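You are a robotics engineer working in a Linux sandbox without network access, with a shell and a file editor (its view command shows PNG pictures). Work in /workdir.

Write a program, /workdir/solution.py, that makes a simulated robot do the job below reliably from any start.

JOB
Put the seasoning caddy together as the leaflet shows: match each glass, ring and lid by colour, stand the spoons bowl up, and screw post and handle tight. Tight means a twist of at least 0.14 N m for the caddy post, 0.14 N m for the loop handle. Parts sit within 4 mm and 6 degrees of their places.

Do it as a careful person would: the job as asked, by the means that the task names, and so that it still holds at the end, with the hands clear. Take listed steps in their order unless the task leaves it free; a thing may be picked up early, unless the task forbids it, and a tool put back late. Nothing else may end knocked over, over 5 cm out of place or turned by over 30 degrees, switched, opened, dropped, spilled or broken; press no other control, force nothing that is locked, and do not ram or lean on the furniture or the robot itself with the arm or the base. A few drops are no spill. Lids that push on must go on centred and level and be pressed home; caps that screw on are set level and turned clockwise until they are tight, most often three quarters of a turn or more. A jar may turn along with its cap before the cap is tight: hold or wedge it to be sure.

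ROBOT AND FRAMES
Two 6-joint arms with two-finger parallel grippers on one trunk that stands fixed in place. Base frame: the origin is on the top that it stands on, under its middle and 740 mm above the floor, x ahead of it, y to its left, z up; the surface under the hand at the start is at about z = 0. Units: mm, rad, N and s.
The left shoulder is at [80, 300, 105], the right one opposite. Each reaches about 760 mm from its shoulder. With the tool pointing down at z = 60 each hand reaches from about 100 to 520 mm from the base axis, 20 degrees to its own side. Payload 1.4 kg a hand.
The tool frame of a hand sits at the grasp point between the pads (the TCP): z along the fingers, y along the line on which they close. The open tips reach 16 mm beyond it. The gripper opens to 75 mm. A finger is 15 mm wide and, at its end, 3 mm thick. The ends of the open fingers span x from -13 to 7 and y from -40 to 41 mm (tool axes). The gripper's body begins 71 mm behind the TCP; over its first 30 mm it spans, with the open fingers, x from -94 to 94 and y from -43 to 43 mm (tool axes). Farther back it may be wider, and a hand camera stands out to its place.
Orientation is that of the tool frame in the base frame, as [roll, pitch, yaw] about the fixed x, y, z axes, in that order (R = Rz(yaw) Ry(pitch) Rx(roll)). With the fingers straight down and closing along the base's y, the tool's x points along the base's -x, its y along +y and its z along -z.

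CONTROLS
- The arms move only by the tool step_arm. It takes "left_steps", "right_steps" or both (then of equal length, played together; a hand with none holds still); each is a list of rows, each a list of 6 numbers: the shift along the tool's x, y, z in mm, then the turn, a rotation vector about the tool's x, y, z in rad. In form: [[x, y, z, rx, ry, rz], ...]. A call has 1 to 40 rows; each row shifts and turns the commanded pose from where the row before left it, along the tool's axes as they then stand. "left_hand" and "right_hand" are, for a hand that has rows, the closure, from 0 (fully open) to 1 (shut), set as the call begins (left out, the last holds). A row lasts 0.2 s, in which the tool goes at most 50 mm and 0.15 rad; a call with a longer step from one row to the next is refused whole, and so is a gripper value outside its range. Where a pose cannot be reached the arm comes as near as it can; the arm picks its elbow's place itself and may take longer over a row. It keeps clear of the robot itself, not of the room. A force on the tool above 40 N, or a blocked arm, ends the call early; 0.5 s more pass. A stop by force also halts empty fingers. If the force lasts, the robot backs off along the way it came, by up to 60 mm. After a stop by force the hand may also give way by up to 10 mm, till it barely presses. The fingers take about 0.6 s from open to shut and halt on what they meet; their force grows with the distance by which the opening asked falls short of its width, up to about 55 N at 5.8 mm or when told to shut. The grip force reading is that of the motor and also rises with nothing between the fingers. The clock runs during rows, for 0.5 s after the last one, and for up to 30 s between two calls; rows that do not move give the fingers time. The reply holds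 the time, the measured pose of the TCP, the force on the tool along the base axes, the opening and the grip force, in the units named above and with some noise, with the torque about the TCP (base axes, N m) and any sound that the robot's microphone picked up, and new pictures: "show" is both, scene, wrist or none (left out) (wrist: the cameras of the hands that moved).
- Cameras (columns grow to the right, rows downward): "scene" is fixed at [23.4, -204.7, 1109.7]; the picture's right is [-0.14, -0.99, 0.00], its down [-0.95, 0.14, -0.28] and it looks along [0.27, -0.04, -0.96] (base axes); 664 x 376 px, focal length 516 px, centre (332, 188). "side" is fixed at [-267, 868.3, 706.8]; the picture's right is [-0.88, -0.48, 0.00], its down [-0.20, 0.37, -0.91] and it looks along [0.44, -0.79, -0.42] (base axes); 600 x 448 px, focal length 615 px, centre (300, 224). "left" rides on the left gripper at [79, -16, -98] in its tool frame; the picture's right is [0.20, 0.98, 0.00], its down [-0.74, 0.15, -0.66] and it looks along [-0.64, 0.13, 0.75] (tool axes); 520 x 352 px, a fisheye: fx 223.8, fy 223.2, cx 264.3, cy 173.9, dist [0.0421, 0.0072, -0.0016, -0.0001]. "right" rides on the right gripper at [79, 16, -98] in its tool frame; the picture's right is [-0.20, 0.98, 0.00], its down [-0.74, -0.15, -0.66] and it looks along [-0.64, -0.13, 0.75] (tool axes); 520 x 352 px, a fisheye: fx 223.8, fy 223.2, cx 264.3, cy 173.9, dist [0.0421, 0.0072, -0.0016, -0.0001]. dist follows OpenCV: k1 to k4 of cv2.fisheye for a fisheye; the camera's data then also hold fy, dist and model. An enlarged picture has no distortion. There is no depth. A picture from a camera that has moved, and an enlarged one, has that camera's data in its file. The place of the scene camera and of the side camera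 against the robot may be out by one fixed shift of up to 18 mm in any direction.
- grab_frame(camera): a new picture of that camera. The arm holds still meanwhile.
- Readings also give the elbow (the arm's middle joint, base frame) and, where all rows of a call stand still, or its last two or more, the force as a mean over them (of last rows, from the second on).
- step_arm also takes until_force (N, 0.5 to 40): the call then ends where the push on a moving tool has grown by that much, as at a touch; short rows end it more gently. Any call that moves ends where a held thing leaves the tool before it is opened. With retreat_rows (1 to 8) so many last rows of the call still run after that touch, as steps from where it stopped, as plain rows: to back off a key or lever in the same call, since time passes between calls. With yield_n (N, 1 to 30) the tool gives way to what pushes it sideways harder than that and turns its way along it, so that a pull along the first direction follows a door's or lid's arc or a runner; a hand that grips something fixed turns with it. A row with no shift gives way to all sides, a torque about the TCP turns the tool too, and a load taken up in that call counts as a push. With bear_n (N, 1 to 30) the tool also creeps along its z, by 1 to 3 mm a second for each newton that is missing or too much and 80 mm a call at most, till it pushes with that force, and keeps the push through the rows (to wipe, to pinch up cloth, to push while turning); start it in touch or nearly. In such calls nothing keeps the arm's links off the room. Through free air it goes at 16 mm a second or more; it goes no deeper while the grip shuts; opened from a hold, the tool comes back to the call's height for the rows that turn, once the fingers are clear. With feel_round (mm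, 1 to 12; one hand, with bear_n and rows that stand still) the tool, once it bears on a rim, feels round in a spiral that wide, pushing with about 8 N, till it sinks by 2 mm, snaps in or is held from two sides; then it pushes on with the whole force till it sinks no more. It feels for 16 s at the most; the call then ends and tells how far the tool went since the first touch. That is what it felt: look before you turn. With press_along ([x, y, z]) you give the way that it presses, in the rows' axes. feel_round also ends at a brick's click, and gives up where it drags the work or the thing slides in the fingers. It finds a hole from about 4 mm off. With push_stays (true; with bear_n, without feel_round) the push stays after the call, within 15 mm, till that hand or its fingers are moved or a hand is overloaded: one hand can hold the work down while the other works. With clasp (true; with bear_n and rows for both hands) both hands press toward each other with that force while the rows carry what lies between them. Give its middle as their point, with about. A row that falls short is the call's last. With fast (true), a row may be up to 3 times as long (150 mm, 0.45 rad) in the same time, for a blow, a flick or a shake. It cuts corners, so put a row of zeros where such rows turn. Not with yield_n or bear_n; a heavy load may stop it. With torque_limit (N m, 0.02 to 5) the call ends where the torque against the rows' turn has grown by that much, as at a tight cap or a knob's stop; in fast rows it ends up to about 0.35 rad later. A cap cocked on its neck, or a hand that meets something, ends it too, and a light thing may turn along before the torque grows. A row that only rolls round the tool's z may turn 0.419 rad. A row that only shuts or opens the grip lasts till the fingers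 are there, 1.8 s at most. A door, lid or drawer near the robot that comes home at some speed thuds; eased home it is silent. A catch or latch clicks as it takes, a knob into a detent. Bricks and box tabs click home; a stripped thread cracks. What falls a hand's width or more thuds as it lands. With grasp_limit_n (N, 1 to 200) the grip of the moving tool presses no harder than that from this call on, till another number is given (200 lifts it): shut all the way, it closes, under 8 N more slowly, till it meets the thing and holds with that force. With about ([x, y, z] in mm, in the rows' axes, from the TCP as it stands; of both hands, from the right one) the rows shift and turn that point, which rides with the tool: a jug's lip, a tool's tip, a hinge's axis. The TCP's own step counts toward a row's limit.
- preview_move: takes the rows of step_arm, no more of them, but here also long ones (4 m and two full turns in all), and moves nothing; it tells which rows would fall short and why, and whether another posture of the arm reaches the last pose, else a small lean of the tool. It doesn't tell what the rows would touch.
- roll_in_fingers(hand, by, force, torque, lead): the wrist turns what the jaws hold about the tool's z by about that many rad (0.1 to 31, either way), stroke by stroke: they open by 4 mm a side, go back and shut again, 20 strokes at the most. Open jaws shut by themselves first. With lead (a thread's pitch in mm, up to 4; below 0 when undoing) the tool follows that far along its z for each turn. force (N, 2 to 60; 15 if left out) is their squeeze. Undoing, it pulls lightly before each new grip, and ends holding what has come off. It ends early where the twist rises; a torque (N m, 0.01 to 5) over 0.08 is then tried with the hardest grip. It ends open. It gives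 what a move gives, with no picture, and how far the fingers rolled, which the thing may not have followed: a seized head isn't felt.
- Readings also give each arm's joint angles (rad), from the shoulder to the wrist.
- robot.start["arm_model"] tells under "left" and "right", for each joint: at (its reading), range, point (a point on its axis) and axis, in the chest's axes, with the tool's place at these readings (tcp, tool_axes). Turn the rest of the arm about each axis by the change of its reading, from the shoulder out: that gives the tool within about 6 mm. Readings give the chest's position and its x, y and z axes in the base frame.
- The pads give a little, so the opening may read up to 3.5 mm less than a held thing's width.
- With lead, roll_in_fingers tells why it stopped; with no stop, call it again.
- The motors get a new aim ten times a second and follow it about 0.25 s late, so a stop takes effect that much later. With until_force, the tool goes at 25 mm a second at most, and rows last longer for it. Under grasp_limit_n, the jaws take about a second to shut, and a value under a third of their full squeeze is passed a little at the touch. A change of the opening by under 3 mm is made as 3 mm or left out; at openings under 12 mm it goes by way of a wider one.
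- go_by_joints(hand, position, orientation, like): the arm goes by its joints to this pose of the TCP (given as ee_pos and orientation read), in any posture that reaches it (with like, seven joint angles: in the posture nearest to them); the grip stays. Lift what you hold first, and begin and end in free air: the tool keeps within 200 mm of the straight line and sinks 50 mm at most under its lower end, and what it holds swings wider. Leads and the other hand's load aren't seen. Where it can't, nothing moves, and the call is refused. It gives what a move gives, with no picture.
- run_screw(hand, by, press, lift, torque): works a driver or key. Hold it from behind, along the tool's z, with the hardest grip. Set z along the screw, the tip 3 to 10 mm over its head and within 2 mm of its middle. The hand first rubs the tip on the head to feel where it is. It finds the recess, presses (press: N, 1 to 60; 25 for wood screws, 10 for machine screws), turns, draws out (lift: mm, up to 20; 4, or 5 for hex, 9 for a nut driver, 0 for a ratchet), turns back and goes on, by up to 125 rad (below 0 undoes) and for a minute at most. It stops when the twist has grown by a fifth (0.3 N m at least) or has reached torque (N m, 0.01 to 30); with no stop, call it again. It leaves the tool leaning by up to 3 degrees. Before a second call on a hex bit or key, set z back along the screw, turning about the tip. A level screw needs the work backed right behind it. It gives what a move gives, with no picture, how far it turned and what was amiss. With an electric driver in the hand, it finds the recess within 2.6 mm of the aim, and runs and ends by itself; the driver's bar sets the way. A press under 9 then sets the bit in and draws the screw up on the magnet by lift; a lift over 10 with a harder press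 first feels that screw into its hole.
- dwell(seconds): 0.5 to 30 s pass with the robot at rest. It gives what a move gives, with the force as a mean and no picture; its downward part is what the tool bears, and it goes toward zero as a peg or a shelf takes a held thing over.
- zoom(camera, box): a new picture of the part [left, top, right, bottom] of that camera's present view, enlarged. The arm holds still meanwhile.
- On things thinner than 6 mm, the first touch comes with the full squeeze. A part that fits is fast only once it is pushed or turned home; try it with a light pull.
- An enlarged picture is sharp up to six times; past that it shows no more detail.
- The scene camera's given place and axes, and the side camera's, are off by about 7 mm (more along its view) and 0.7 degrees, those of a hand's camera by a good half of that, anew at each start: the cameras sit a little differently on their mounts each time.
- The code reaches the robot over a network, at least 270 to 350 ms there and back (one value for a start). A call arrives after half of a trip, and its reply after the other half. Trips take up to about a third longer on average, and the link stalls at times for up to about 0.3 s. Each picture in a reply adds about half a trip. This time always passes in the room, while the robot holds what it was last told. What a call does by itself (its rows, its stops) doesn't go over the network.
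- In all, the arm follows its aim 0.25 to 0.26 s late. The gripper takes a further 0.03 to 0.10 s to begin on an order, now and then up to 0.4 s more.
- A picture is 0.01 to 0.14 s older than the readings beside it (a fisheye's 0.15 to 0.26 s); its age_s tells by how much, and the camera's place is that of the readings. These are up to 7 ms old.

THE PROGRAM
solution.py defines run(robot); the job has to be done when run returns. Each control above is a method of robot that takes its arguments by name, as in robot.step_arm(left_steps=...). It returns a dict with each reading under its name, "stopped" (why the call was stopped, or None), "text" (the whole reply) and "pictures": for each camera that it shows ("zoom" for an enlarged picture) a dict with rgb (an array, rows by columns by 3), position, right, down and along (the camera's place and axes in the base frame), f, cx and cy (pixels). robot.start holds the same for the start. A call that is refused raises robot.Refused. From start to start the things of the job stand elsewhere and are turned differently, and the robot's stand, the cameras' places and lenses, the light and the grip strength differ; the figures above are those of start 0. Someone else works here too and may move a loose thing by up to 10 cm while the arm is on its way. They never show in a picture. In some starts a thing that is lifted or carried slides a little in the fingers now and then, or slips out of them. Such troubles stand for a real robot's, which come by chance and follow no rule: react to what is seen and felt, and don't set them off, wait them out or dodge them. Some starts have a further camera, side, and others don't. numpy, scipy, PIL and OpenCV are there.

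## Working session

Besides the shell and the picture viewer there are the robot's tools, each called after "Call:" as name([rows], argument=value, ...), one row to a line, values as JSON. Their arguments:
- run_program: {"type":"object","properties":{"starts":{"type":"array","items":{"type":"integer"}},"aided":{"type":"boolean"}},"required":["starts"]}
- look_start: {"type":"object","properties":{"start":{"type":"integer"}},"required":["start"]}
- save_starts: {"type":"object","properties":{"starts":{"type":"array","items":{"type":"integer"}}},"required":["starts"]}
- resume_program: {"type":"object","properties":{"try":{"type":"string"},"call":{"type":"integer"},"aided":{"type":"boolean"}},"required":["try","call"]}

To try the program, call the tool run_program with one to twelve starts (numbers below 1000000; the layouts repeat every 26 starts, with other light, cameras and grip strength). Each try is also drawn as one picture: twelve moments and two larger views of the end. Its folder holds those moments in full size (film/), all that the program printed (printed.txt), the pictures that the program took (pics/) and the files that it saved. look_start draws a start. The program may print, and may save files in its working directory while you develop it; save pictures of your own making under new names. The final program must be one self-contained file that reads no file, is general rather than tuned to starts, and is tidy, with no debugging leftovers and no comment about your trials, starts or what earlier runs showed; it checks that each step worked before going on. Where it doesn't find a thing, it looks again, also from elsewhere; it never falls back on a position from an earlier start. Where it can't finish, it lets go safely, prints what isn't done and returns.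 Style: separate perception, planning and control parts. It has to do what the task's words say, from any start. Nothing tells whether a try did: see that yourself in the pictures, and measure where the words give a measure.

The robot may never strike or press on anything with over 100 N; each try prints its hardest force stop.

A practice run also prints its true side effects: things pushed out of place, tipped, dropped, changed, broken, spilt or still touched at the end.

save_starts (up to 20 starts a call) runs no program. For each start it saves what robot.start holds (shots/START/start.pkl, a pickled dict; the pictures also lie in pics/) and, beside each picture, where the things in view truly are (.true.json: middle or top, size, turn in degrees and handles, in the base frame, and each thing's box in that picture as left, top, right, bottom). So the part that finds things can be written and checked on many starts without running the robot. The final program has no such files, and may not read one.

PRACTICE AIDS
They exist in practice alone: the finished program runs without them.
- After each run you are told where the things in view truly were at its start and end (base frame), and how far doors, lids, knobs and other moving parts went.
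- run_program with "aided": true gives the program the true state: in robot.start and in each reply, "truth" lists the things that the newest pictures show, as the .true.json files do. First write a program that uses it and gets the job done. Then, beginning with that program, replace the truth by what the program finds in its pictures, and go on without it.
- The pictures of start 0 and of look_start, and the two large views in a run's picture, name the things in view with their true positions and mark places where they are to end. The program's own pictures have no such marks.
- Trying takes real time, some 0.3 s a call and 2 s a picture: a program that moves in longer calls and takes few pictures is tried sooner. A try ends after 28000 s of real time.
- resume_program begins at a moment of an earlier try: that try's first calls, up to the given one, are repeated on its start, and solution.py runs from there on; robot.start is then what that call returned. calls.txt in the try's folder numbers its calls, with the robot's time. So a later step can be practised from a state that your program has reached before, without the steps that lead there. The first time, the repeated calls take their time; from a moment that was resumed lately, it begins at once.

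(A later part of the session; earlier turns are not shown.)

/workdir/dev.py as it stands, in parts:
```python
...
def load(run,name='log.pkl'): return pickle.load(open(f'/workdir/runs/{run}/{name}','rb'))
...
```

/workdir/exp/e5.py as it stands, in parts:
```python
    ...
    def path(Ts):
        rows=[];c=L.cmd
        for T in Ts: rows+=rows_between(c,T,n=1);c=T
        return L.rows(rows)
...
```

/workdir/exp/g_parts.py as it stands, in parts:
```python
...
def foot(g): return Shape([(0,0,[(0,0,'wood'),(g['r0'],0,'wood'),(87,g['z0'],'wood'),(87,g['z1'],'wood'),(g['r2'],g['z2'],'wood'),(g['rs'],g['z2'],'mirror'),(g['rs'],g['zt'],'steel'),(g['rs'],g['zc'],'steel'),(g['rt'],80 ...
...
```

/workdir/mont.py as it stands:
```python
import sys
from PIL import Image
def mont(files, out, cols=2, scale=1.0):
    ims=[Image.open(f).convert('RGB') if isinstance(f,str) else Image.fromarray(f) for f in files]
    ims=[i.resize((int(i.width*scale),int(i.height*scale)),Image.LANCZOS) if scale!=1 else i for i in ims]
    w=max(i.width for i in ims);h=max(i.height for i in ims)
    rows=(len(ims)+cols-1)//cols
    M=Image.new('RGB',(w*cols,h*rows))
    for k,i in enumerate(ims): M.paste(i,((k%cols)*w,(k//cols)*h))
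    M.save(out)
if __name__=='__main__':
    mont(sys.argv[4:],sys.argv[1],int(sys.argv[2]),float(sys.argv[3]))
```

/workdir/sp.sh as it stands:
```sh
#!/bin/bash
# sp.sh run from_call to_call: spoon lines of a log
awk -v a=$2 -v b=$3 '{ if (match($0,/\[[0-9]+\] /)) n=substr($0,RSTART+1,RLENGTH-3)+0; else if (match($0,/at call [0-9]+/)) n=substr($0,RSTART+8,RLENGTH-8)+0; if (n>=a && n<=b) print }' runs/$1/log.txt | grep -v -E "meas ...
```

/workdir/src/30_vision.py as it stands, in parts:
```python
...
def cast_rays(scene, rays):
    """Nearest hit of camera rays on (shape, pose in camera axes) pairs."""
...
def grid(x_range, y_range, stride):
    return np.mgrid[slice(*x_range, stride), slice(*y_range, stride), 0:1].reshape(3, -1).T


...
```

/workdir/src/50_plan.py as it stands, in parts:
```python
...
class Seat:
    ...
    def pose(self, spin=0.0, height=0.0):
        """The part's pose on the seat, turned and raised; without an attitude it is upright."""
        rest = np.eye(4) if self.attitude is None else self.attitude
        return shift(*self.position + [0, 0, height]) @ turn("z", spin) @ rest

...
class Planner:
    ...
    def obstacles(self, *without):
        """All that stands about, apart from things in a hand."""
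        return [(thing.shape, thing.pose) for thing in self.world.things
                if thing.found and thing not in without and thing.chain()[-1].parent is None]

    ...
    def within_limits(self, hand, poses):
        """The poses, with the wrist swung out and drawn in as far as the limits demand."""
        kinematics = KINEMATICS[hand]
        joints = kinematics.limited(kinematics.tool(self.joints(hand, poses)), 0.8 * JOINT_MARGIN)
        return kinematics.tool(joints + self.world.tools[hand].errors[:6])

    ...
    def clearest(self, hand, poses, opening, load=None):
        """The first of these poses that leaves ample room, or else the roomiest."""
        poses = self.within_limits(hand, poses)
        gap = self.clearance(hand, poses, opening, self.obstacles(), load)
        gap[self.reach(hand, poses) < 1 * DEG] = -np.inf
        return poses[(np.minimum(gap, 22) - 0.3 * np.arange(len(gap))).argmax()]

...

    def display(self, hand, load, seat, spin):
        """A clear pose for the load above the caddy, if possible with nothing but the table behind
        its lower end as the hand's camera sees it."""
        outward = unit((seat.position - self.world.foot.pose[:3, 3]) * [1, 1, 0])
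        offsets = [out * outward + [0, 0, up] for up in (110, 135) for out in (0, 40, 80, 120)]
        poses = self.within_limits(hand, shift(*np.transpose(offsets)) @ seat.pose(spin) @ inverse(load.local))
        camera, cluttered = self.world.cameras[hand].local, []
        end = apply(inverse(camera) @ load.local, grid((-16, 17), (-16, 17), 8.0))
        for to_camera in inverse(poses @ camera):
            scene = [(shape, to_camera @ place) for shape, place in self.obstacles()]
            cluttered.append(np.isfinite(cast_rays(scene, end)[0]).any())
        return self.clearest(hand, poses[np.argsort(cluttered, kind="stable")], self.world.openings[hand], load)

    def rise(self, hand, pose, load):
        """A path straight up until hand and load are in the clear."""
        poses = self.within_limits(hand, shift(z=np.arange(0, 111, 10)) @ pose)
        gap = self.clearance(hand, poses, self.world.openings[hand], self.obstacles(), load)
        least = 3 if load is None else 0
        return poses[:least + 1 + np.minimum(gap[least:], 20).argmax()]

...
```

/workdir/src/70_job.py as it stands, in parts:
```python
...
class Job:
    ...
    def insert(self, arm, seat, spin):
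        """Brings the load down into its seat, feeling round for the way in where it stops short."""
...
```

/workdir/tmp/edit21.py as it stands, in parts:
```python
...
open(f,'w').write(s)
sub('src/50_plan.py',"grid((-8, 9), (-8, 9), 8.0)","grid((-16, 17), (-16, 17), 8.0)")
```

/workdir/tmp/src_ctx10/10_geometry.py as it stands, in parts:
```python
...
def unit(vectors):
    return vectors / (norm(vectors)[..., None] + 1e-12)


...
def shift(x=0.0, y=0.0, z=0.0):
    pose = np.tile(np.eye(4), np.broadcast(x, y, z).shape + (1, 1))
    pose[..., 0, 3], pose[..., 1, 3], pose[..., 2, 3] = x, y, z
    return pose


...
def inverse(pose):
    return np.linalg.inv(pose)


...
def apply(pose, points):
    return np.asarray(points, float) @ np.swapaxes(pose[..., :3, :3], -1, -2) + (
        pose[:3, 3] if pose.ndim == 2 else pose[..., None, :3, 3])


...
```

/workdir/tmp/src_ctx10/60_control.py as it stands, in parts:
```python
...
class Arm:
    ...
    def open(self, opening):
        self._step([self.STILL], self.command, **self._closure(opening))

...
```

View /workdir/tmp/a.png

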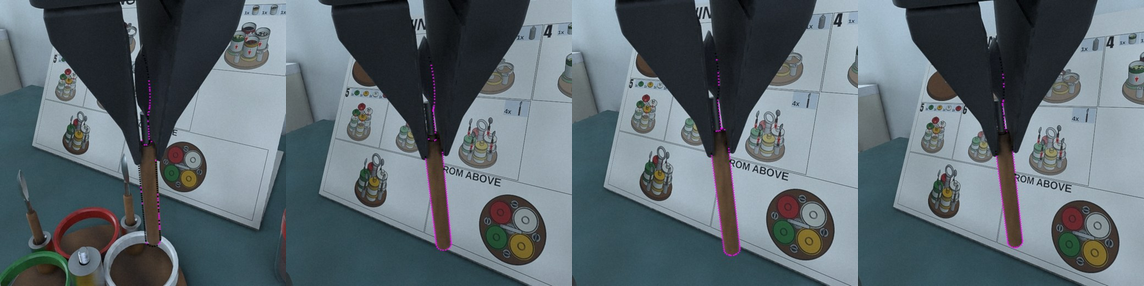

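```bash
cd /workdir && cat > tmp/edit22.py <<'E'
from sub import sub
f='src/50_plan.py'
s=open(f).read();a=s.index('    def display(');b=s.index('    def rise(')
s=s[:a]+'''    def display(self, hand, load, seat, spin):
        """A clear pose for the load above the caddy in which the hand's camera sees its lower end
        against a plain background, or at least not against wood."""
        outward = unit((seat.position - self.world.foot.pose[:3, 3]) * [1, 1, 0])
        offsets = [out * outward + [0, 0, up] for up in (110, 135) for out in (0, 40, 80, 120)]
        poses = self.within_limits(hand, shift(*np.transpose(offsets)) @ seat.pose(spin) @ inverse(load.local))
        camera, clutter = self.world.cameras[hand].local, []
        rays = apply(inverse(camera) @ load.local, grid((-16, 17), (-16, 17), 8.0))
        for to_camera in inverse(poses @ camera):
            behind = set(cast_rays([(shape, to_camera @ place) for shape, place in self.obstacles()], rays)[1])
            clutter.append(bool(behind - {TABLE, WHITE}) + (WOOD in behind))
        return self.clearest(hand, poses[np.argsort(clutter, kind="stable")], self.world.openings[hand], load)

'''+s[b:]
open(f,'w').write(s)
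E
python3 -c "import sys;sys.path.insert(0,'/workdir');exec(open('tmp/edit22.py').read())"; timeout 500 python3 tmp/mock.py "[2]" "[1]" 2>&1 | tail -8 | cut -c1-400; cp -r src tmp/src_ctx11; python3 build.py dev exp/drop.py; cat ov.sh
```

```text
2 1 OK t1004 rf:l20 g9 | p:l20 g18 | gg:r20 g14 | rg:r30 g14 | wg:r20 g14 | yg:r45 g5 | gl:r25 g11 | rl:r20 g11 | wl:r15 g12 | yl:l-10 g12 | lh:l25 g25 | s4:r40 g5 | s3:r25 g4 | s2:r30 g5 | s1:r30 g4 | rev g40
2765 lines
#!/bin/bash
# compact overview of runs: ./ov.sh 028
for d in runs/$1_start*; do echo "--- $d"; grep -E '^(BIAS|DROPPED|Trouble|FAILED|REVIEW|WIGGLE|JOLTED|Traceback|real time|== checkpoint (end|review))' $d/log.txt | cut -c1-130; done
```

Call:
run_program(starts=[52,55,60,64], aided=true)

```text
start 52: the program ran to its end; ended at 1926 s after 735 calls; force stops 0; side effects: none; picture: runs/032_start52/film.png
truly, at the start (base frame, mm): caddy foot middle [305.0, -187.0, 40.0], turned -81.0 degrees; chilli flakes glass middle [455.0, -298.0, 38.0], turned -88.0 degrees; red lid middle [505.0, -460.0, 15.0], turned -60.0 degrees; seasoning spoon middle [269.0, -599.0, 63.0], turned -110.0 degrees; sugar glass middle [331.0, -341.0, 38.0], turned -76.0 degrees; white lid middle [386.0, -477.0, 15.0], turned -60.0 degrees; seasoning spoon middle [326.0, -620.0, 63.0], turned -110.0 degrees; fish sauce glass middle [144.0, -87.0, 38.0], turned -96.0 degrees; yellow lid middle [114.0, 22.0, 15.0], turned -107.0 degrees; seasoning spoon middle [382.0, -641.0, 63.0], turned -110.0 degrees; vinegar glass middle [228.0, -355.0, 38.0], turned -103.0 degrees; green lid middle [296.0, -481.0, 15.0], turned -80.0 degrees; seasoning spoon middle [438.0, -662.0, 63.0], turned -110.0 degrees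; ring frame middle [405.0, 66.0, 26.0], turned -92.0 degrees; caddy post middle [419.0, 220.0, 44.0], turned -85.0 degrees; loop handle middle [513.0, 229.0, 51.0], turned -85.0 degrees
truly, at the end (base frame, mm): caddy foot middle [305.0, -187.0, 40.0], turned -81.0 degrees; chilli flakes glass middle [342.0, -157.0, 54.0], turned -73.0 degrees; red lid middle [342.0, -156.0, 100.0], turned -14.0 degrees; seasoning spoon middle [229.0, 121.0, 4.0], turned 6.0 degrees; sugar glass middle [334.0, -225.0, 54.0], turned -126.0 degrees; white lid middle [334.0, -225.0, 100.0], turned -49.0 degrees; seasoning spoon middle [313.0, -123.0, 78.0], turned 35.0 degrees; fish sauce glass middle [266.0, -215.0, 54.0], turned -78.0 degrees; yellow lid middle [266.0, -214.0, 100.0], turned -168.0 degrees; seasoning spoon middle [295.0, -251.0, 78.0], turned 56.0 degrees; vinegar glass middle [278.0, -149.0, 54.0], turned -133.0 degrees; green lid middle [278.0, -149.0, 100.0], turned 41.0 degrees; seasoning spoon middle [240.0, -178.0, 78.0], turned 6.0 degrees; ring frame middle [304.0, -187.0, 42.0], turned -98.0 degrees; caddy post middle [300.0, -33.0, 11.0], turned -8.0 degrees; loop handle middle [513.0, 229.0, 51.0], turned -85.0 degrees

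start 55: the program ran to its end; ended at 1777 s after 733 calls; force stops 0; side effects: none; picture: runs/032_start55/film.png
truly, at the start (base frame, mm): caddy foot middle [385.0, 2.0, 40.0], turned -104.0 degrees; chilli flakes glass middle [439.0, -155.0, 38.0], turned -110.0 degrees; red lid middle [454.0, -249.0, 15.0], turned -111.0 degrees; seasoning spoon middle [308.0, -436.0, 63.0], turned -76.0 degrees; sugar glass middle [345.0, -175.0, 38.0], turned -104.0 degrees; white lid middle [353.0, -262.0, 15.0], turned -71.0 degrees; seasoning spoon middle [367.0, -421.0, 63.0], turned -76.0 degrees; fish sauce glass middle [134.0, 101.0, 38.0], turned -73.0 degrees; yellow lid middle [214.0, 248.0, 15.0], turned -82.0 degrees; seasoning spoon middle [425.0, -407.0, 63.0], turned -76.0 degrees; vinegar glass middle [247.0, -156.0, 38.0], turned -106.0 degrees; green lid middle [183.0, -258.0, 15.0], turned -92.0 degrees; seasoning spoon middle [483.0, -392.0, 63.0], turned -76.0 degrees; ring frame middle [400.0, 219.0, 26.0], turned -84.0 degrees; caddy post middle [375.0, 396.0, 44.0], turned -63.0 degrees; loop handle middle [459.0, 439.0, 51.0], turned -63.0 degrees
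truly, at the end (base frame, mm): caddy foot middle [384.0, 2.0, 40.0], turned -104.0 degrees; chilli flakes glass middle [416.0, 38.0, 54.0], turned -86.0 degrees; red lid middle [416.0, 39.0, 100.0], turned -77.0 degrees; seasoning spoon middle [320.0, -1.0, 78.0], turned 17.0 degrees; sugar glass middle [421.0, -31.0, 54.0], turned 148.0 degrees; white lid middle [421.0, -30.0, 100.0], turned -73.0 degrees; seasoning spoon middle [387.0, -62.0, 78.0], turned 58.0 degrees; fish sauce glass middle [354.0, -32.0, 54.0], turned 179.0 degrees; yellow lid middle [353.0, -33.0, 100.0], turned -162.0 degrees; seasoning spoon middle [381.0, 66.0, 78.0], turned -13.0 degrees; vinegar glass middle [350.0, 33.0, 54.0], turned -142.0 degrees; green lid middle [350.0, 33.0, 100.0], turned -122.0 degrees; seasoning spoon middle [448.0, 5.0, 78.0], turned 54.0 degrees; ring frame middle [384.0, 2.0, 42.0], turned -88.0 degrees; caddy post middle [384.0, 2.0, 105.0], turned -104.0 degrees; loop handle middle [384.0, 2.0, 169.0], turned -131.0 degrees

start 60: the program ran to its end; ended at 1851 s after 741 calls; force stops 0; side effects: none; picture: runs/032_start60/film.png
truly, at the start (base frame, mm): caddy foot middle [364.0, -128.0, 40.0], turned -76.0 degrees; chilli flakes glass middle [402.0, -293.0, 38.0], turned -87.0 degrees; red lid middle [447.0, -387.0, 15.0], turned -101.0 degrees; seasoning spoon middle [249.0, -496.0, 63.0], turned -108.0 degrees; sugar glass middle [329.0, -300.0, 38.0], turned -90.0 degrees; white lid middle [360.0, -403.0, 15.0], turned -100.0 degrees; seasoning spoon middle [306.0, -514.0, 63.0], turned -108.0 degrees; fish sauce glass middle [169.0, 39.0, 38.0], turned -52.0 degrees; yellow lid middle [200.0, 192.0, 15.0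], turned -89.0 degrees; seasoning spoon middle [363.0, -533.0, 63.0], turned -108.0 degrees; vinegar glass middle [166.0, -219.0, 38.0], turned -87.0 degrees; green lid middle [183.0, -331.0, 15.0], turned -84.0 degrees; seasoning spoon middle [420.0, -552.0, 63.0], turned -108.0 degrees; ring frame middle [376.0, 115.0, 26.0], turned -93.0 degrees; caddy post middle [381.0, 304.0, 44.0], turned -105.0 degrees; loop handle middle [472.0, 279.0, 51.0], turned -105.0 degrees
truly, at the end (base frame, mm): caddy foot middle [365.0, -128.0, 40.0], turned -76.0 degrees; chilli flakes glass middle [401.0, -98.0, 54.0], turned -72.0 degrees; red lid middle [401.0, -97.0, 100.0], turned -95.0 degrees; seasoning spoon middle [362.0, -192.0, 78.0], turned -11.0 degrees; sugar glass middle [398.0, -163.0, 54.0], turned -39.0 degrees; white lid middle [398.0, -163.0, 100.0], turned -59.0 degrees; seasoning spoon middle [369.0, -65.0, 78.0], turned 34.0 degrees; fish sauce glass middle [332.0, -160.0, 54.0], turned -108.0 degrees; yellow lid middle [332.0, -160.0, 100.0], turned 172.0 degrees; seasoning spoon middle [301.0, -125.0, 78.0], turned -124.0 degrees; vinegar glass middle [332.0, -93.0, 54.0], turned 119.0 degrees; green lid middle [333.0, -93.0, 100.0], turned 93.0 degrees; seasoning spoon middle [429.0, -132.0, 78.0], turned 46.0 degrees; ring frame middle [365.0, -128.0, 42.0], turned -93.0 degrees; caddy post middle [434.0, 106.0, 32.0], turned -132.0 degrees; loop handle middle [471.0, 279.0, 51.0], turned -105.0 degrees

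start 64: the program ran to its end; ended at 1765 s after 742 calls; force stops 0; side effects: none; picture: runs/032_start64/film.png
truly, at the start (base frame, mm): caddy foot middle [270.0, -142.0, 40.0], turned -73.0 degrees; chilli flakes glass middle [382.0, -335.0, 38.0], turned -70.0 degrees; red lid middle [510.0, -379.0, 15.0], turned -126.0 degrees; seasoning spoon middle [294.0, -522.0, 63.0], turned -100.0 degrees; sugar glass middle [270.0, -332.0, 38.0], turned -69.0 degrees; white lid middle [291.0, -420.0, 15.0], turned -101.0 degrees; seasoning spoon middle [354.0, -533.0, 63.0], turned -100.0 degrees; fish sauce glass middle [202.0, 34.0, 38.0], turned -61.0 degrees; yellow lid middle [103.0, 148.0, 15.0], turned -52.0 degrees; seasoning spoon middle [413.0, -543.0, 63.0], turned -100.0 degrees; vinegar glass middle [161.0, -328.0, 38.0], turned -119.0 degrees; green lid middle [162.0, -455.0, 15.0], turned -65.0 degrees; seasoning spoon middle [472.0, -553.0, 63.0], turned -100.0 degrees; ring frame middle [342.0, 72.0, 26.0], turned -88.0 degrees; caddy post middle [189.0, 270.0, 44.0], turned -63.0 degrees; loop handle middle [274.0, 313.0, 51.0], turned -63.0 degrees
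truly, at the end (base frame, mm): caddy foot middle [270.0, -142.0, 40.0], turned -73.0 degrees; chilli flakes glass middle [304.0, -108.0, 54.0], turned -20.0 degrees; red lid middle [304.0, -107.0, 100.0], turned -131.0 degrees; seasoning spoon middle [205.0, -139.0, 78.0], turned 34.0 degrees; sugar glass middle [302.0, -176.0, 54.0], turned -50.0 degrees; white lid middle [302.0, -175.0, 100.0], turned -82.0 degrees; seasoning spoon middle [266.0, -205.0, 78.0], turned -30.0 degrees; fish sauce glass middle [237.0, -172.0, 54.0], turned -101.0 degrees; yellow lid middle [237.0, -172.0, 100.0], turned -103.0 degrees; seasoning spoon middle [272.0, -77.0, 78.0], turned 47.0 degrees; vinegar glass middle [238.0, -107.0, 54.0], turned -107.0 degrees; green lid middle [237.0, -107.0, 100.0], turned 77.0 degrees; seasoning spoon middle [333.0, -143.0, 78.0], turned 81.0 degrees; ring frame middle [269.0, -141.0, 42.0], turned -92.0 degrees; caddy post middle [270.0, -142.0, 105.0], turned 3.0 degrees; loop handle middle [270.0, -142.0, 169.0], turned -55.0 degrees
```

```bash
cd /workdir; ./ov.sh 032 | sed -E 's/ +/ /g' | cut -c1-110 | uniq -c | sed -E 's/^ +1 //'
```

```text
--- runs/032_start52
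DROPPED ring frame at [ 356.39 -115.46 136.09] 18 30
Trouble: dropped on purpose.
DROPPED post at [428.33 187.67 144.25] 7 54
Trouble: dropped on purpose.
      6 Trouble: there is no place for the post.
FAILED the post could not be fitted
      3 Trouble: there is no place for the post.
DROPPED yellow glass at [155.78 -94.31 164.72] 6 33
Trouble: dropped on purpose.
DROPPED white lid at [ 373.72 -302. 132.52] 23 39
Trouble: dropped on purpose.
DROPPED green lid at [ 292.79 -478.1 126.56] 3 59
Trouble: dropped on purpose.
DROPPED spoon 4 at [ 388.37 -214.8 182.75] 63 72
Trouble: dropped on purpose.
Trouble: no hand can take the spoon 2 where it seems to be.
DROPPED spoon 1 at [ 277.75 -409.68 202.96] 36 103
Trouble: dropped on purpose.
WIGGLE 2.5
Trouble: the spoon 1 is not seen where it should be.
WIGGLE 2.5
FAILED the spoon 1 could not be fitted
Trouble: the spoon 4 is not seen where it should be.
Trouble: no hand can take the spoon 4 where it seems to be.
Trouble: no hand can take the spoon 2 where it seems to be.
Trouble: no hand can take the spoon 4 where it seems to be.
== checkpoint end at call 735, clock 1926.2, real 3652
real time 3652
--- runs/032_start55
DROPPED ring frame at [404.82 195.81 143.82] 7 28
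Trouble: dropped on purpose.
DROPPED post at [431.29 176.34 143.2 ] 31 55
Trouble: dropped on purpose.
DROPPED white glass at [ 346.97 -155.23 95.07] 3 33
Trouble: dropped on purpose.
WIGGLE 2.5
WIGGLE 4.5
Trouble: the white glass stops 3 mm short of its place.
DROPPED green glass at [235.59 10.9 91.27] 18 43
Trouble: dropped on purpose.
DROPPED yellow glass at [197.26 7.52 91.5 ] 12 36
Trouble: dropped on purpose.
DROPPED white lid at [362.42 -91.54 129.63] 22 32
Trouble: dropped on purpose.
DROPPED loop handle at [280.61 191.54 166.41] 45 76
Trouble: dropped on purpose.
DROPPED spoon 4 at [ 516.76 -292.11 146.72] 14 64
Trouble: dropped on purpose.
DROPPED spoon 3 at [ 393.54 -303.39 198.06] 18 77
Trouble: dropped on purpose.
== checkpoint review at call 725, clock 1754.5, real 3000
== checkpoint end at call 733, clock 1776.8, real 3033
real time 3033
--- runs/032_start60
DROPPED post at [441.05 70.1 150.01] 31 57
Trouble: dropped on purpose.
      6 Trouble: no hand can take the post where it seems to be.
FAILED the post could not be fitted
DROPPED white glass at [ 337.86 -296.27 104.72] 1 24
Trouble: dropped on purpose.
DROPPED green glass at [ 195.77 -107.31 93.25] 11 34
Trouble: dropped on purpose.
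Trouble: the yellow lid has slipped out of the fingers.
DROPPED red lid at [ 452.09 -237.89 150.08] 22 43
Trouble: dropped on purpose.
      3 Trouble: the right arm was stopped: out of reach.
DROPPED green lid at [ 166.38 -341.06 75.2 ] 1 85
Trouble: dropped on purpose.
WIGGLE 2.5
WIGGLE 4.5
Trouble: the green lid stops 7 mm short of its place.
DROPPED spoon 4 at [ 485.34 -349.68 163.35] 28 64
Trouble: dropped on purpose.
DROPPED spoon 3 at [ 366.75 -507.71 205.63] 8 89
Trouble: dropped on purpose.
== checkpoint end at call 741, clock 1850.4, real 3077
real time 3077
--- runs/032_start64
DROPPED ring frame at [354.12 59.16 107.8 ] 1 24
Trouble: dropped on purpose.
DROPPED post at [277.12 133.61 141.57] 17 52
Trouble: dropped on purpose.
Trouble: the post is not seen where it should be.
DROPPED white glass at [ 287.77 -319.86 104.83] 1 23
Trouble: dropped on purpose.
DROPPED green glass at [ 329.17 -293.65 152.57] 25 86
Trouble: dropped on purpose.
WIGGLE 2.5
DROPPED red lid at [ 519.84 -379.89 95.01] 1 50
Trouble: dropped on purpose.
DROPPED white lid at [ 324.49 -366.35 135.03] 13 43
Trouble: dropped on purpose.
DROPPED green lid at [ 170.1 -457.18 129.6 ] 3 65
Trouble: dropped on purpose.
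DROPPED loop handle at [328.62 68.48 161.13] 25 49
Trouble: dropped on purpose.
DROPPED spoon 3 at [ 456.51 -555.71 197.34] 1 76
Trouble: dropped on purpose.
DROPPED spoon 2 at [ 378.18 -449.44 147.58] 7 50
Trouble: dropped on purpose.
== checkpoint review at call 734, clock 1742.0, real 2948
== checkpoint end at call 742, clock 1765.0, real 2983
real time 2983
```

```bash
cd /workdir && W=175 ./sp.sh 032_start52 45 125 | head -70
```

```text
== checkpoint 1 post at call 55, clock 124.3, real 183
pick post left [0 0 32] 22 -12 40 4.7
 [60] left post: q 0.76 d [-2.1 -0.5 0.4] [0.2 -0.3 -0.] m1 slant 0.1 T[419 220 44] y-85 t0 err[0.1 2.3 0.]
 [63] left post: q 0.73 d [-0.8 0.4 0.5] [-0. -0.3 -0.] m2 slant 0.2 T[419 220 44] y-85 t0 err[3.6 -0.7 0.1]
 [68] left post: q 0.72 d [-0.1 0.3 0.6] [-0.2 -0.2 0.1] m1 slant 1.0 T[418 221 82] y-85 t1 err[3.1 -3.1 0.4]
 [70] TEXT heard: thud
DROPPED post at [428.33 187.67 144.25] 7 54
== checkpoint dropped post at call 71, clock 165.6, real 238
Trouble: dropped on purpose.
 [80] scene red glass: q 0.87 d [-0.9 0.1 1.9] [-0.7 -0.3 -0.] m1 slant 0.0 T[455 -298 38] y-88 t0 err[0.5 1.1 0.]
 [80] scene white glass: q 0.88 d [-1.6 1. 5.2] [-0.6 -0.3 -0.] m2 slant 0.0 T[331 -341 38] y-76 t0 err[0.4 1.4 0.]
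 [80] scene green glass: q 0.80 d [-0.6 0.6 2.8] [-0.3 -0.5 -0.] m1 slant 0.0 T[228 -355 38] y-103 t0 err[1.8 2. 0.]
 [80] scene yellow glass: q 0.67 d [0. -0.2 0.1] [-0.2 -0.9 0.] m1 slant 0.0 T[144 -87 38] y-96 t0 err[4.4 1.2 0.]
 [80] search scene post: q … d [2.5 -21.2 -6.1] [2.5 -4.1 0.] m17 slant 91.6 T[406 168 17] y63 t116 err[4.3 0.5 -3.1]
 [83] search left post: q … d [-1.9 1.5 3.2] [5.4 -3.7 0.] m0 slant 103.7 T[406 168 17] y63 t116 err[7.7 11.1 -5.6]
pick post left [0 0 12] 22 57 30 22.8
 [86] left post: q 0.19 0.66 d [8.3 5.7 2.8] [1.3 18.8 0.3] m7 slant 104.8 T[406 168 17] y63 t116 err[7.9 15.8 -3.2]
 [88] left post: q 0.35 0.57 d [-0.3 1.5 -1.7] [-0.1 8.4 0.2] m2 slant 103.9 T[406 168 17] y63 t116 err[2.5 21.7 -3.3]
 [93] left post: q 0.40 0.61 d [-0.6 -1.4 -4.8] [15.4 0.5 0.5] m7 slant 118.7 T[407 169 55] y57 t116 err[0.8 18.8 -16.3]
      6 Trouble: there is no place for the post.
FAILED the post could not be fitted
      3 Trouble: there is no place for the post.
== checkpoint 2 red glass at call 111, clock 263.2, real 393
pick red glass right [0 0 58] 54 1 20 3.3
 [115] right red glass: q 0.85 d [0. -4.1 -0.1] [-0.7 0. -0.1] m7 slant 0.1 T[455 -298 38] y-88 t0 err[-1.9 2.3 0.]
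 [117] right red glass: q 0.84 d [0.2 -0.9 -1.5] [-0.4 0.1 0.2] m5 slant 0.1 T[455 -298 38] y-88 t0 err[-1.9 1.8 -0.]
 [122] right red glass: q 0.86 d [0.7 -0.5 -2.] [-0.5 -0. -0.2] m3 slant 1.3 T[453 -298 74] y-88 t1 err[-1.6 2. -0.7]
 [124] right red glass: q 0.90 d [0.1 0.1 -0.2] [-0. 0. -0.] m0 slant 0.8 T[350 -153 112] y-73 t1 err[-2.5 2.5 -0.1]
```

```bash
cd /workdir && W=175 ./sp.sh 032_start60 45 150 | head -60
```

```text
 [46] left post: q 0.73 d [-0.5 0.1 0.3] [0.2 -0. 0.] m0 slant 1.2 T[380 304 83] y-105 t1 err[9.8 -3.2 1.7]
 [48] TEXT heard: thud
DROPPED post at [441.05 70.1 150.01] 31 57
== checkpoint dropped post at call 49, clock 123.9, real 184
Trouble: dropped on purpose.
 [56] scene red glass: q 0.69 d [0.1 0.7 -1.7] [0.2 0. 0.] m0 slant 0.0 T[402 -293 38] y-87 t0 err[3.3 -4.7 -0.]
 [56] scene white glass: q 0.80 d [0.1 -0.1 5.3] [1.5 -0.7 0.] m3 slant 0.0 T[329 -300 38] y-90 t0 err[3.9 -1.4 0.]
 [56] scene green glass: q 0.77 d [-0.4 -0.1 1.1] [0.5 0.7 -0.] m0 slant 0.0 T[166 -219 38] y-87 t0 err[3.7 -2.4 0.]
 [56] scene yellow glass: q 0.85 d [-0. -0.5 1.2] [0.5 -0.2 -0.] m0 slant 0.0 T[169 39 38] y-52 t0 err[7.2 -2.7 0.]
 [56] search scene post: q … d [0.5 1.6 -0.1] [0. -0.1 0.] m0 slant 0.0 T[434 106 32] y-132 t0 err[7.5 -3.2 0.]
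 [59] search left post: q … d [5.3 -7.3 0.9] [-0.2 8.9 -0.] m4 slant 90.0 T[434 106 32] y-132 t0 err[216.7 -16.3 -22.4]
 [61] left post: q 0.54 0.53 d [-10.2 -2.2 12.2] [-0.3 0.4 -0.1] m3 slant 90.6 T[434 106 32] y-132 t0 err[205.6 -17. -22.2]
Trouble: no hand can take the post where it seems to be.
 [68] scene red glass: q 0.67 d [0.1 0.4 -1.9] [0. 0. 0.] m0 slant 0.0 T[402 -293 38] y-87 t0 err[3.1 -4.9 -0.]
 [68] scene white glass: q 0.79 d [0. 0.1 4.5] [1.9 -1. 0.] m4 slant 0.0 T[329 -300 38] y-90 t0 err[3.9 -1.1 0.]
 [68] scene green glass: q 0.72 d [0.1 -0.1 1.1] [0.5 0.4 -0.] m0 slant 0.0 T[166 -219 38] y-87 t0 err[3.8 -2.1 0.]
 [68] scene yellow glass: q 0.83 d [0.1 -0.2 0.2] [0.3 -0.3 0.] m0 slant 0.0 T[169 39 38] y-52 t0 err[7.8 -2.7 0.]
 [68] search scene post: q … d [3.2 0.9 0.8] [-0.1 -0.1 0.] m1 slant 0.0 T[434 106 32] y-132 t0 err[8.1 -4.1 0.]
 [70] search left post: q … d [-0.5 1.6 -7.] [0.1 -0.2 -0.] m2 slant 89.8 T[434 106 32] y-132 t0 err[208.1 -15.6 -22.4]
 [72] left post: q 0.54 0.52 d [-3.1 -2.2 7.1] [2.1 -2.9 -0.1] m9 slant 92.1 T[434 106 32] y-132 t0 err[204.9 -19.4 -21.5]
Trouble: no hand can take the post where it seems to be.
 [79] scene red glass: q 0.66 d [0.3 0.5 -1.4] [0.1 -0.1 0.] m0 slant 0.0 T[402 -293 38] y-87 t0 err[3.1 -5.3 -0.]
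 [79] scene white glass: q 0.78 d [0. -0. 4.4] [2.2 -1.1 0.] m4 slant 0.0 T[329 -300 38] y-90 t0 err[4. -1.1 0.]
 [79] scene green glass: q 0.80 d [-0.6 -0.5 1.6] [0.5 0.9 -0.] m1 slant 0.0 T[166 -219 38] y-87 t0 err[3.8 -2.1 0.]
 [79] scene yellow glass: q 0.81 d [-0.2 -0.2 0.2] [0.2 -0.1 -0.] m0 slant 0.0 T[169 39 38] y-52 t0 err[8.5 -2.7 0.]
 [79] search scene post: q … d [0.3 -1.6 1.1] [-0.1 -0.1 0.] m0 slant 0.0 T[434 106 32] y-132 t0 err[9.2 -4.9 0.]
 [81] search left post: q … d [0.4 -0.2 -0.4] [-0.3 0.1 0.] m0 slant 88.9 T[434 106 32] y-132 t0 err[197.9 -15.2 -22.4]
 [83] left post: q 0.60 0.57 d [7.4 -5.3 5.8] [1.3 0.6 -0.3] m11 slant 90.3 T[434 106 32] y-132 t0 err[206.7 -20.7 -21.3]
Trouble: no hand can take the post where it seems to be.
 [90] scene red glass: q 0.67 d [-0.2 0.3 -1.1] [0.1 0.3 -0.] m0 slant 0.0 T[402 -293 38] y-87 t0 err[3.3 -6.1 -0.]
 [90] scene white glass: q 0.81 d [-0. -0.6 4.6] [2. -1.2 0.] m4 slant 0.0 T[329 -300 38] y-90 t0 err[4.4 -1.6 0.]
 [90] scene green glass: q 0.71 d [0.2 -0.3 1.5] [0.5 0.4 -0.] m0 slant 0.0 T[166 -219 38] y-87 t0 err[4.4 -2.2 0.]
 [90] scene yellow glass: q 0.79 d [0.1 -0.4 0.9] [0.3 -0.5 0.] m0 slant 0.0 T[169 39 38] y-52 t0 err[9.9 -2.9 0.]
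 [90] search scene post: q … d [3. 0.9 0.3] [-0.5 0. 0.] m1 slant 0.0 T[434 106 32] y-132 t0 err[11.5 -6.1 0.]
 [92] search left post: q … d [0.3 -0.2 -0.5] [-0.7 0.3 0.] m0 slant 89.8 T[434 106 32] y-132 t0 err[199.3 -15.5 -22.4]
 [94] left post: q 0.49 0.60 d [6.9 -0.4 4.5] [3.7 -4.7 -0.1] m3 slant 92.6 T[434 106 32] y-132 t0 err[208.6 -20.2 -21.9]
Trouble: no hand can take the post where it seems to be.
 [101] scene red glass: q 0.69 d [0.2 0.4 -1.] [0.2 0.1 -0.] m0 slant 0.0 T[402 -293 38] y-87 t0 err[3.4 -6.7 -0.]
 [101] scene white glass: q 0.82 d [-0.1 -0.2 3.9] [2.3 -1.2 0.] m4 slant 0.1 T[329 -300 38] y-90 t0 err[4.5 -1.9 0.]
 [101] scene green glass: q 0.69 d [0.1 -0.3 1.3] [0.5 0.4 -0.] m0 slant 0.0 T[166 -219 38] y-87 t0 err[4.7 -2.3 0.]
 [101] scene yellow glass: q 0.79 d [0. -0.1 0.2] [0.3 -0.4 0.] m0 slant 0.0 T[169 39 38] y-52 t0 err[10.8 -3. 0.]
 [101] search scene post: q … d [-0. -0.3 0.3] [-0.4 -0. -0.] m1 slant 0.0 T[434 106 32] y-132 t0 err[12.5 -6.8 0.]
 [103] search left post: q … d [0.9 -0.1 -0.6] [-0.6 0.3 0.] m0 slant 89.8 T[434 106 32] y-132 t0 err[202.6 -17.1 -22.5]
 [105] left post: q 0.59 0.57 d [6.9 -2.4 1.1] [2.1 -2.9 -0.1] m4 slant 91.6 T[434 106 32] y-132 t0 err[210.9 -20.9 -22.2]
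Trouble: no hand can take the post where it seems to be.
 [112] scene red glass: q 0.66 d [-0.2 0.4 -1.1] [0.3 0.5 -0.] m0 slant 0.0 T[402 -293 38] y-87 t0 err[3.4 -6.9 -0.]
 [112] scene white glass: q 0.81 d [-0.1 -0.4 4.1] [2.2 -1.2 0.] m4 slant 0.1 T[329 -300 38] y-90 t0 err[4.6 -2. 0.]
 [112] scene green glass: q 0.71 d [0.4 -0.4 1.5] [0.5 0.1 -0.] m0 slant 0.0 T[166 -219 38] y-87 t0 err[4.9 -2.2 0.]
 [112] scene yellow glass: q 0.81 d [-0.1 -0.2 0.4] [0.3 -0.3 0.] m0 slant 0.0 T[169 39 38] y-52 t0 err[11.2 -3. 0.]
 [112] search scene post: q … d [0.3 -1.7 0.3] [-0.4 -0. -0.] m1 slant 0.0 T[434 106 32] y-132 t0 err[13.1 -7.2 0.]
 [114] search left post: q … d [1.1 -0.2 -0.4] [-0.7 0.3 -0.] m0 slant 88.8 T[434 106 32] y-132 t0 err[202. -19.2 -22.4]
 [116] left post: q 0.57 0.49 d [8.5 -3. 0.9] [1.3 -0.1 -0.1] m3 slant 89.9 T[434 106 32] y-132 t0 err[211.9 -22. -22.]
Trouble: no hand can take the post where it seems to be.
FAILED the post could not be fitted
== checkpoint 2 yellow glass at call 120, clock 346.6, real 497
pick yellow glass right [0 0 58] 54 70 20 3.3
 [123] right yellow glass: q 0.72 d [-2.7 0.4 2.9] [0.4 0. 0.5] m10 slant 0.0 T[169 39 38] y-52 t0 err[10.5 -4.3 0.1]
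 [125] right yellow glass: q 0.81 d [0. -0.2 1.2] [0.2 -0. 0.1] m2 slant 0.0 T[169 39 38] y-52 t0 err[10.8 -4.5 0.1]
 [130] right yellow glass: q 0.83 d [0.2 1.3 -0.2] [0.2 0. 0.] m1 slant 1.0 T[169 37 76] y-52 t1 err[10.6 -3.7 0.1]
 [132] right yellow glass: q 0.86 d [-0.8 -0.1 0.4] [-0.3 0.1 -0.] m1 slant 0.8 T[325 -156 115] y-107 t1 err[4.8 -5.9 -1.2]
```

```bash
cd /workdir && python3 mont.py tmp/a.png 4 0.62 runs/032_start52/v0083.jpg runs/032_start52/v0086.jpg runs/032_start52/v0088.jpg runs/032_start52/v0093.jpg runs/032_start60/v0058.jpg runs/032_start60/v0059.jpg runs/032_start60/v0061.jpg runs/032_start60/v0070.jpg 2>&1 | tail -1; grep -E "^ *\[(58|59|69|70)\]" runs/032_start60/log.txt | sed -E 's/ +/ /g' | cut -c1-520
```

```text
FileNotFoundError: [Errno 2] No such file or directory: 'runs/032_start60/v0058.jpg'
 [59] search left post: ok q 0.41 0.25 0.78 0.40 0.33 0.58 0.51 0.43 0.42 0.81 0.81 0.29 0.48 0.35 0.40 0.44 0.46 0.69 0.68 c [0.31 0.32 0.31 0.52 0.45 0.62 0.71 0.46 0.42 0.58 0.78] a [0.94 0.72 0.9 0.93 0.9 0.91 0.91 0.91 0.45 0.94 0.7 ] d [ 5.3 -7.3 0.9] [-0.2 8.9 -0. ] m4 slant 90.0 T[434 106 32] y-132 t0 err[216.7 -16.3 -22.4]
 [70] search left post: ok q 0.39 0.81 0.03 0.34 0.34 0.50 0.43 0.37 0.39 0.73 0.73 0.44 0.44 0.63 0.67 0.50 0.50 0.40 0.37 c [0.33 0.35 0.52 0.54 0.5 0.65 0.72 0.61 0.76 0.53 0.52] a [0.92 0.83 0.54 0.83 0.89 0.86 0.94 0.9 0.69 0.87 0.9 ] d [-0.5 1.6 -7. ] [ 0.1 -0.2 -0. ] m2 slant 89.8 T[434 106 32] y-132 t0 err[208.1 -15.6 -22.4]
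```

View /workdir/tmp/a.png

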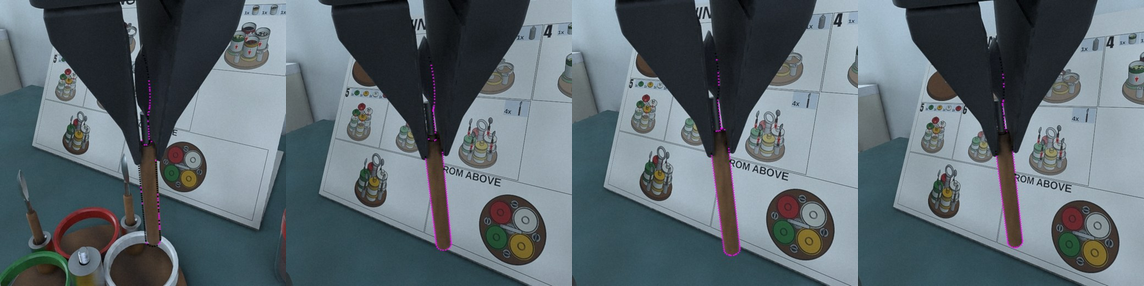

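```bash
cd /workdir && python3 mont.py tmp/a.png 4 0.68 runs/032_start52/v0083.jpg runs/032_start52/v0086.jpg runs/032_start52/v0088.jpg runs/032_start52/v0093.jpg runs/032_start60/v0059.jpg runs/032_start60/v0061.jpg runs/032_start60/v0070.jpg runs/032_start60/v0072.jpg 2>&1 | tail -1
```

```text
(no output)
```

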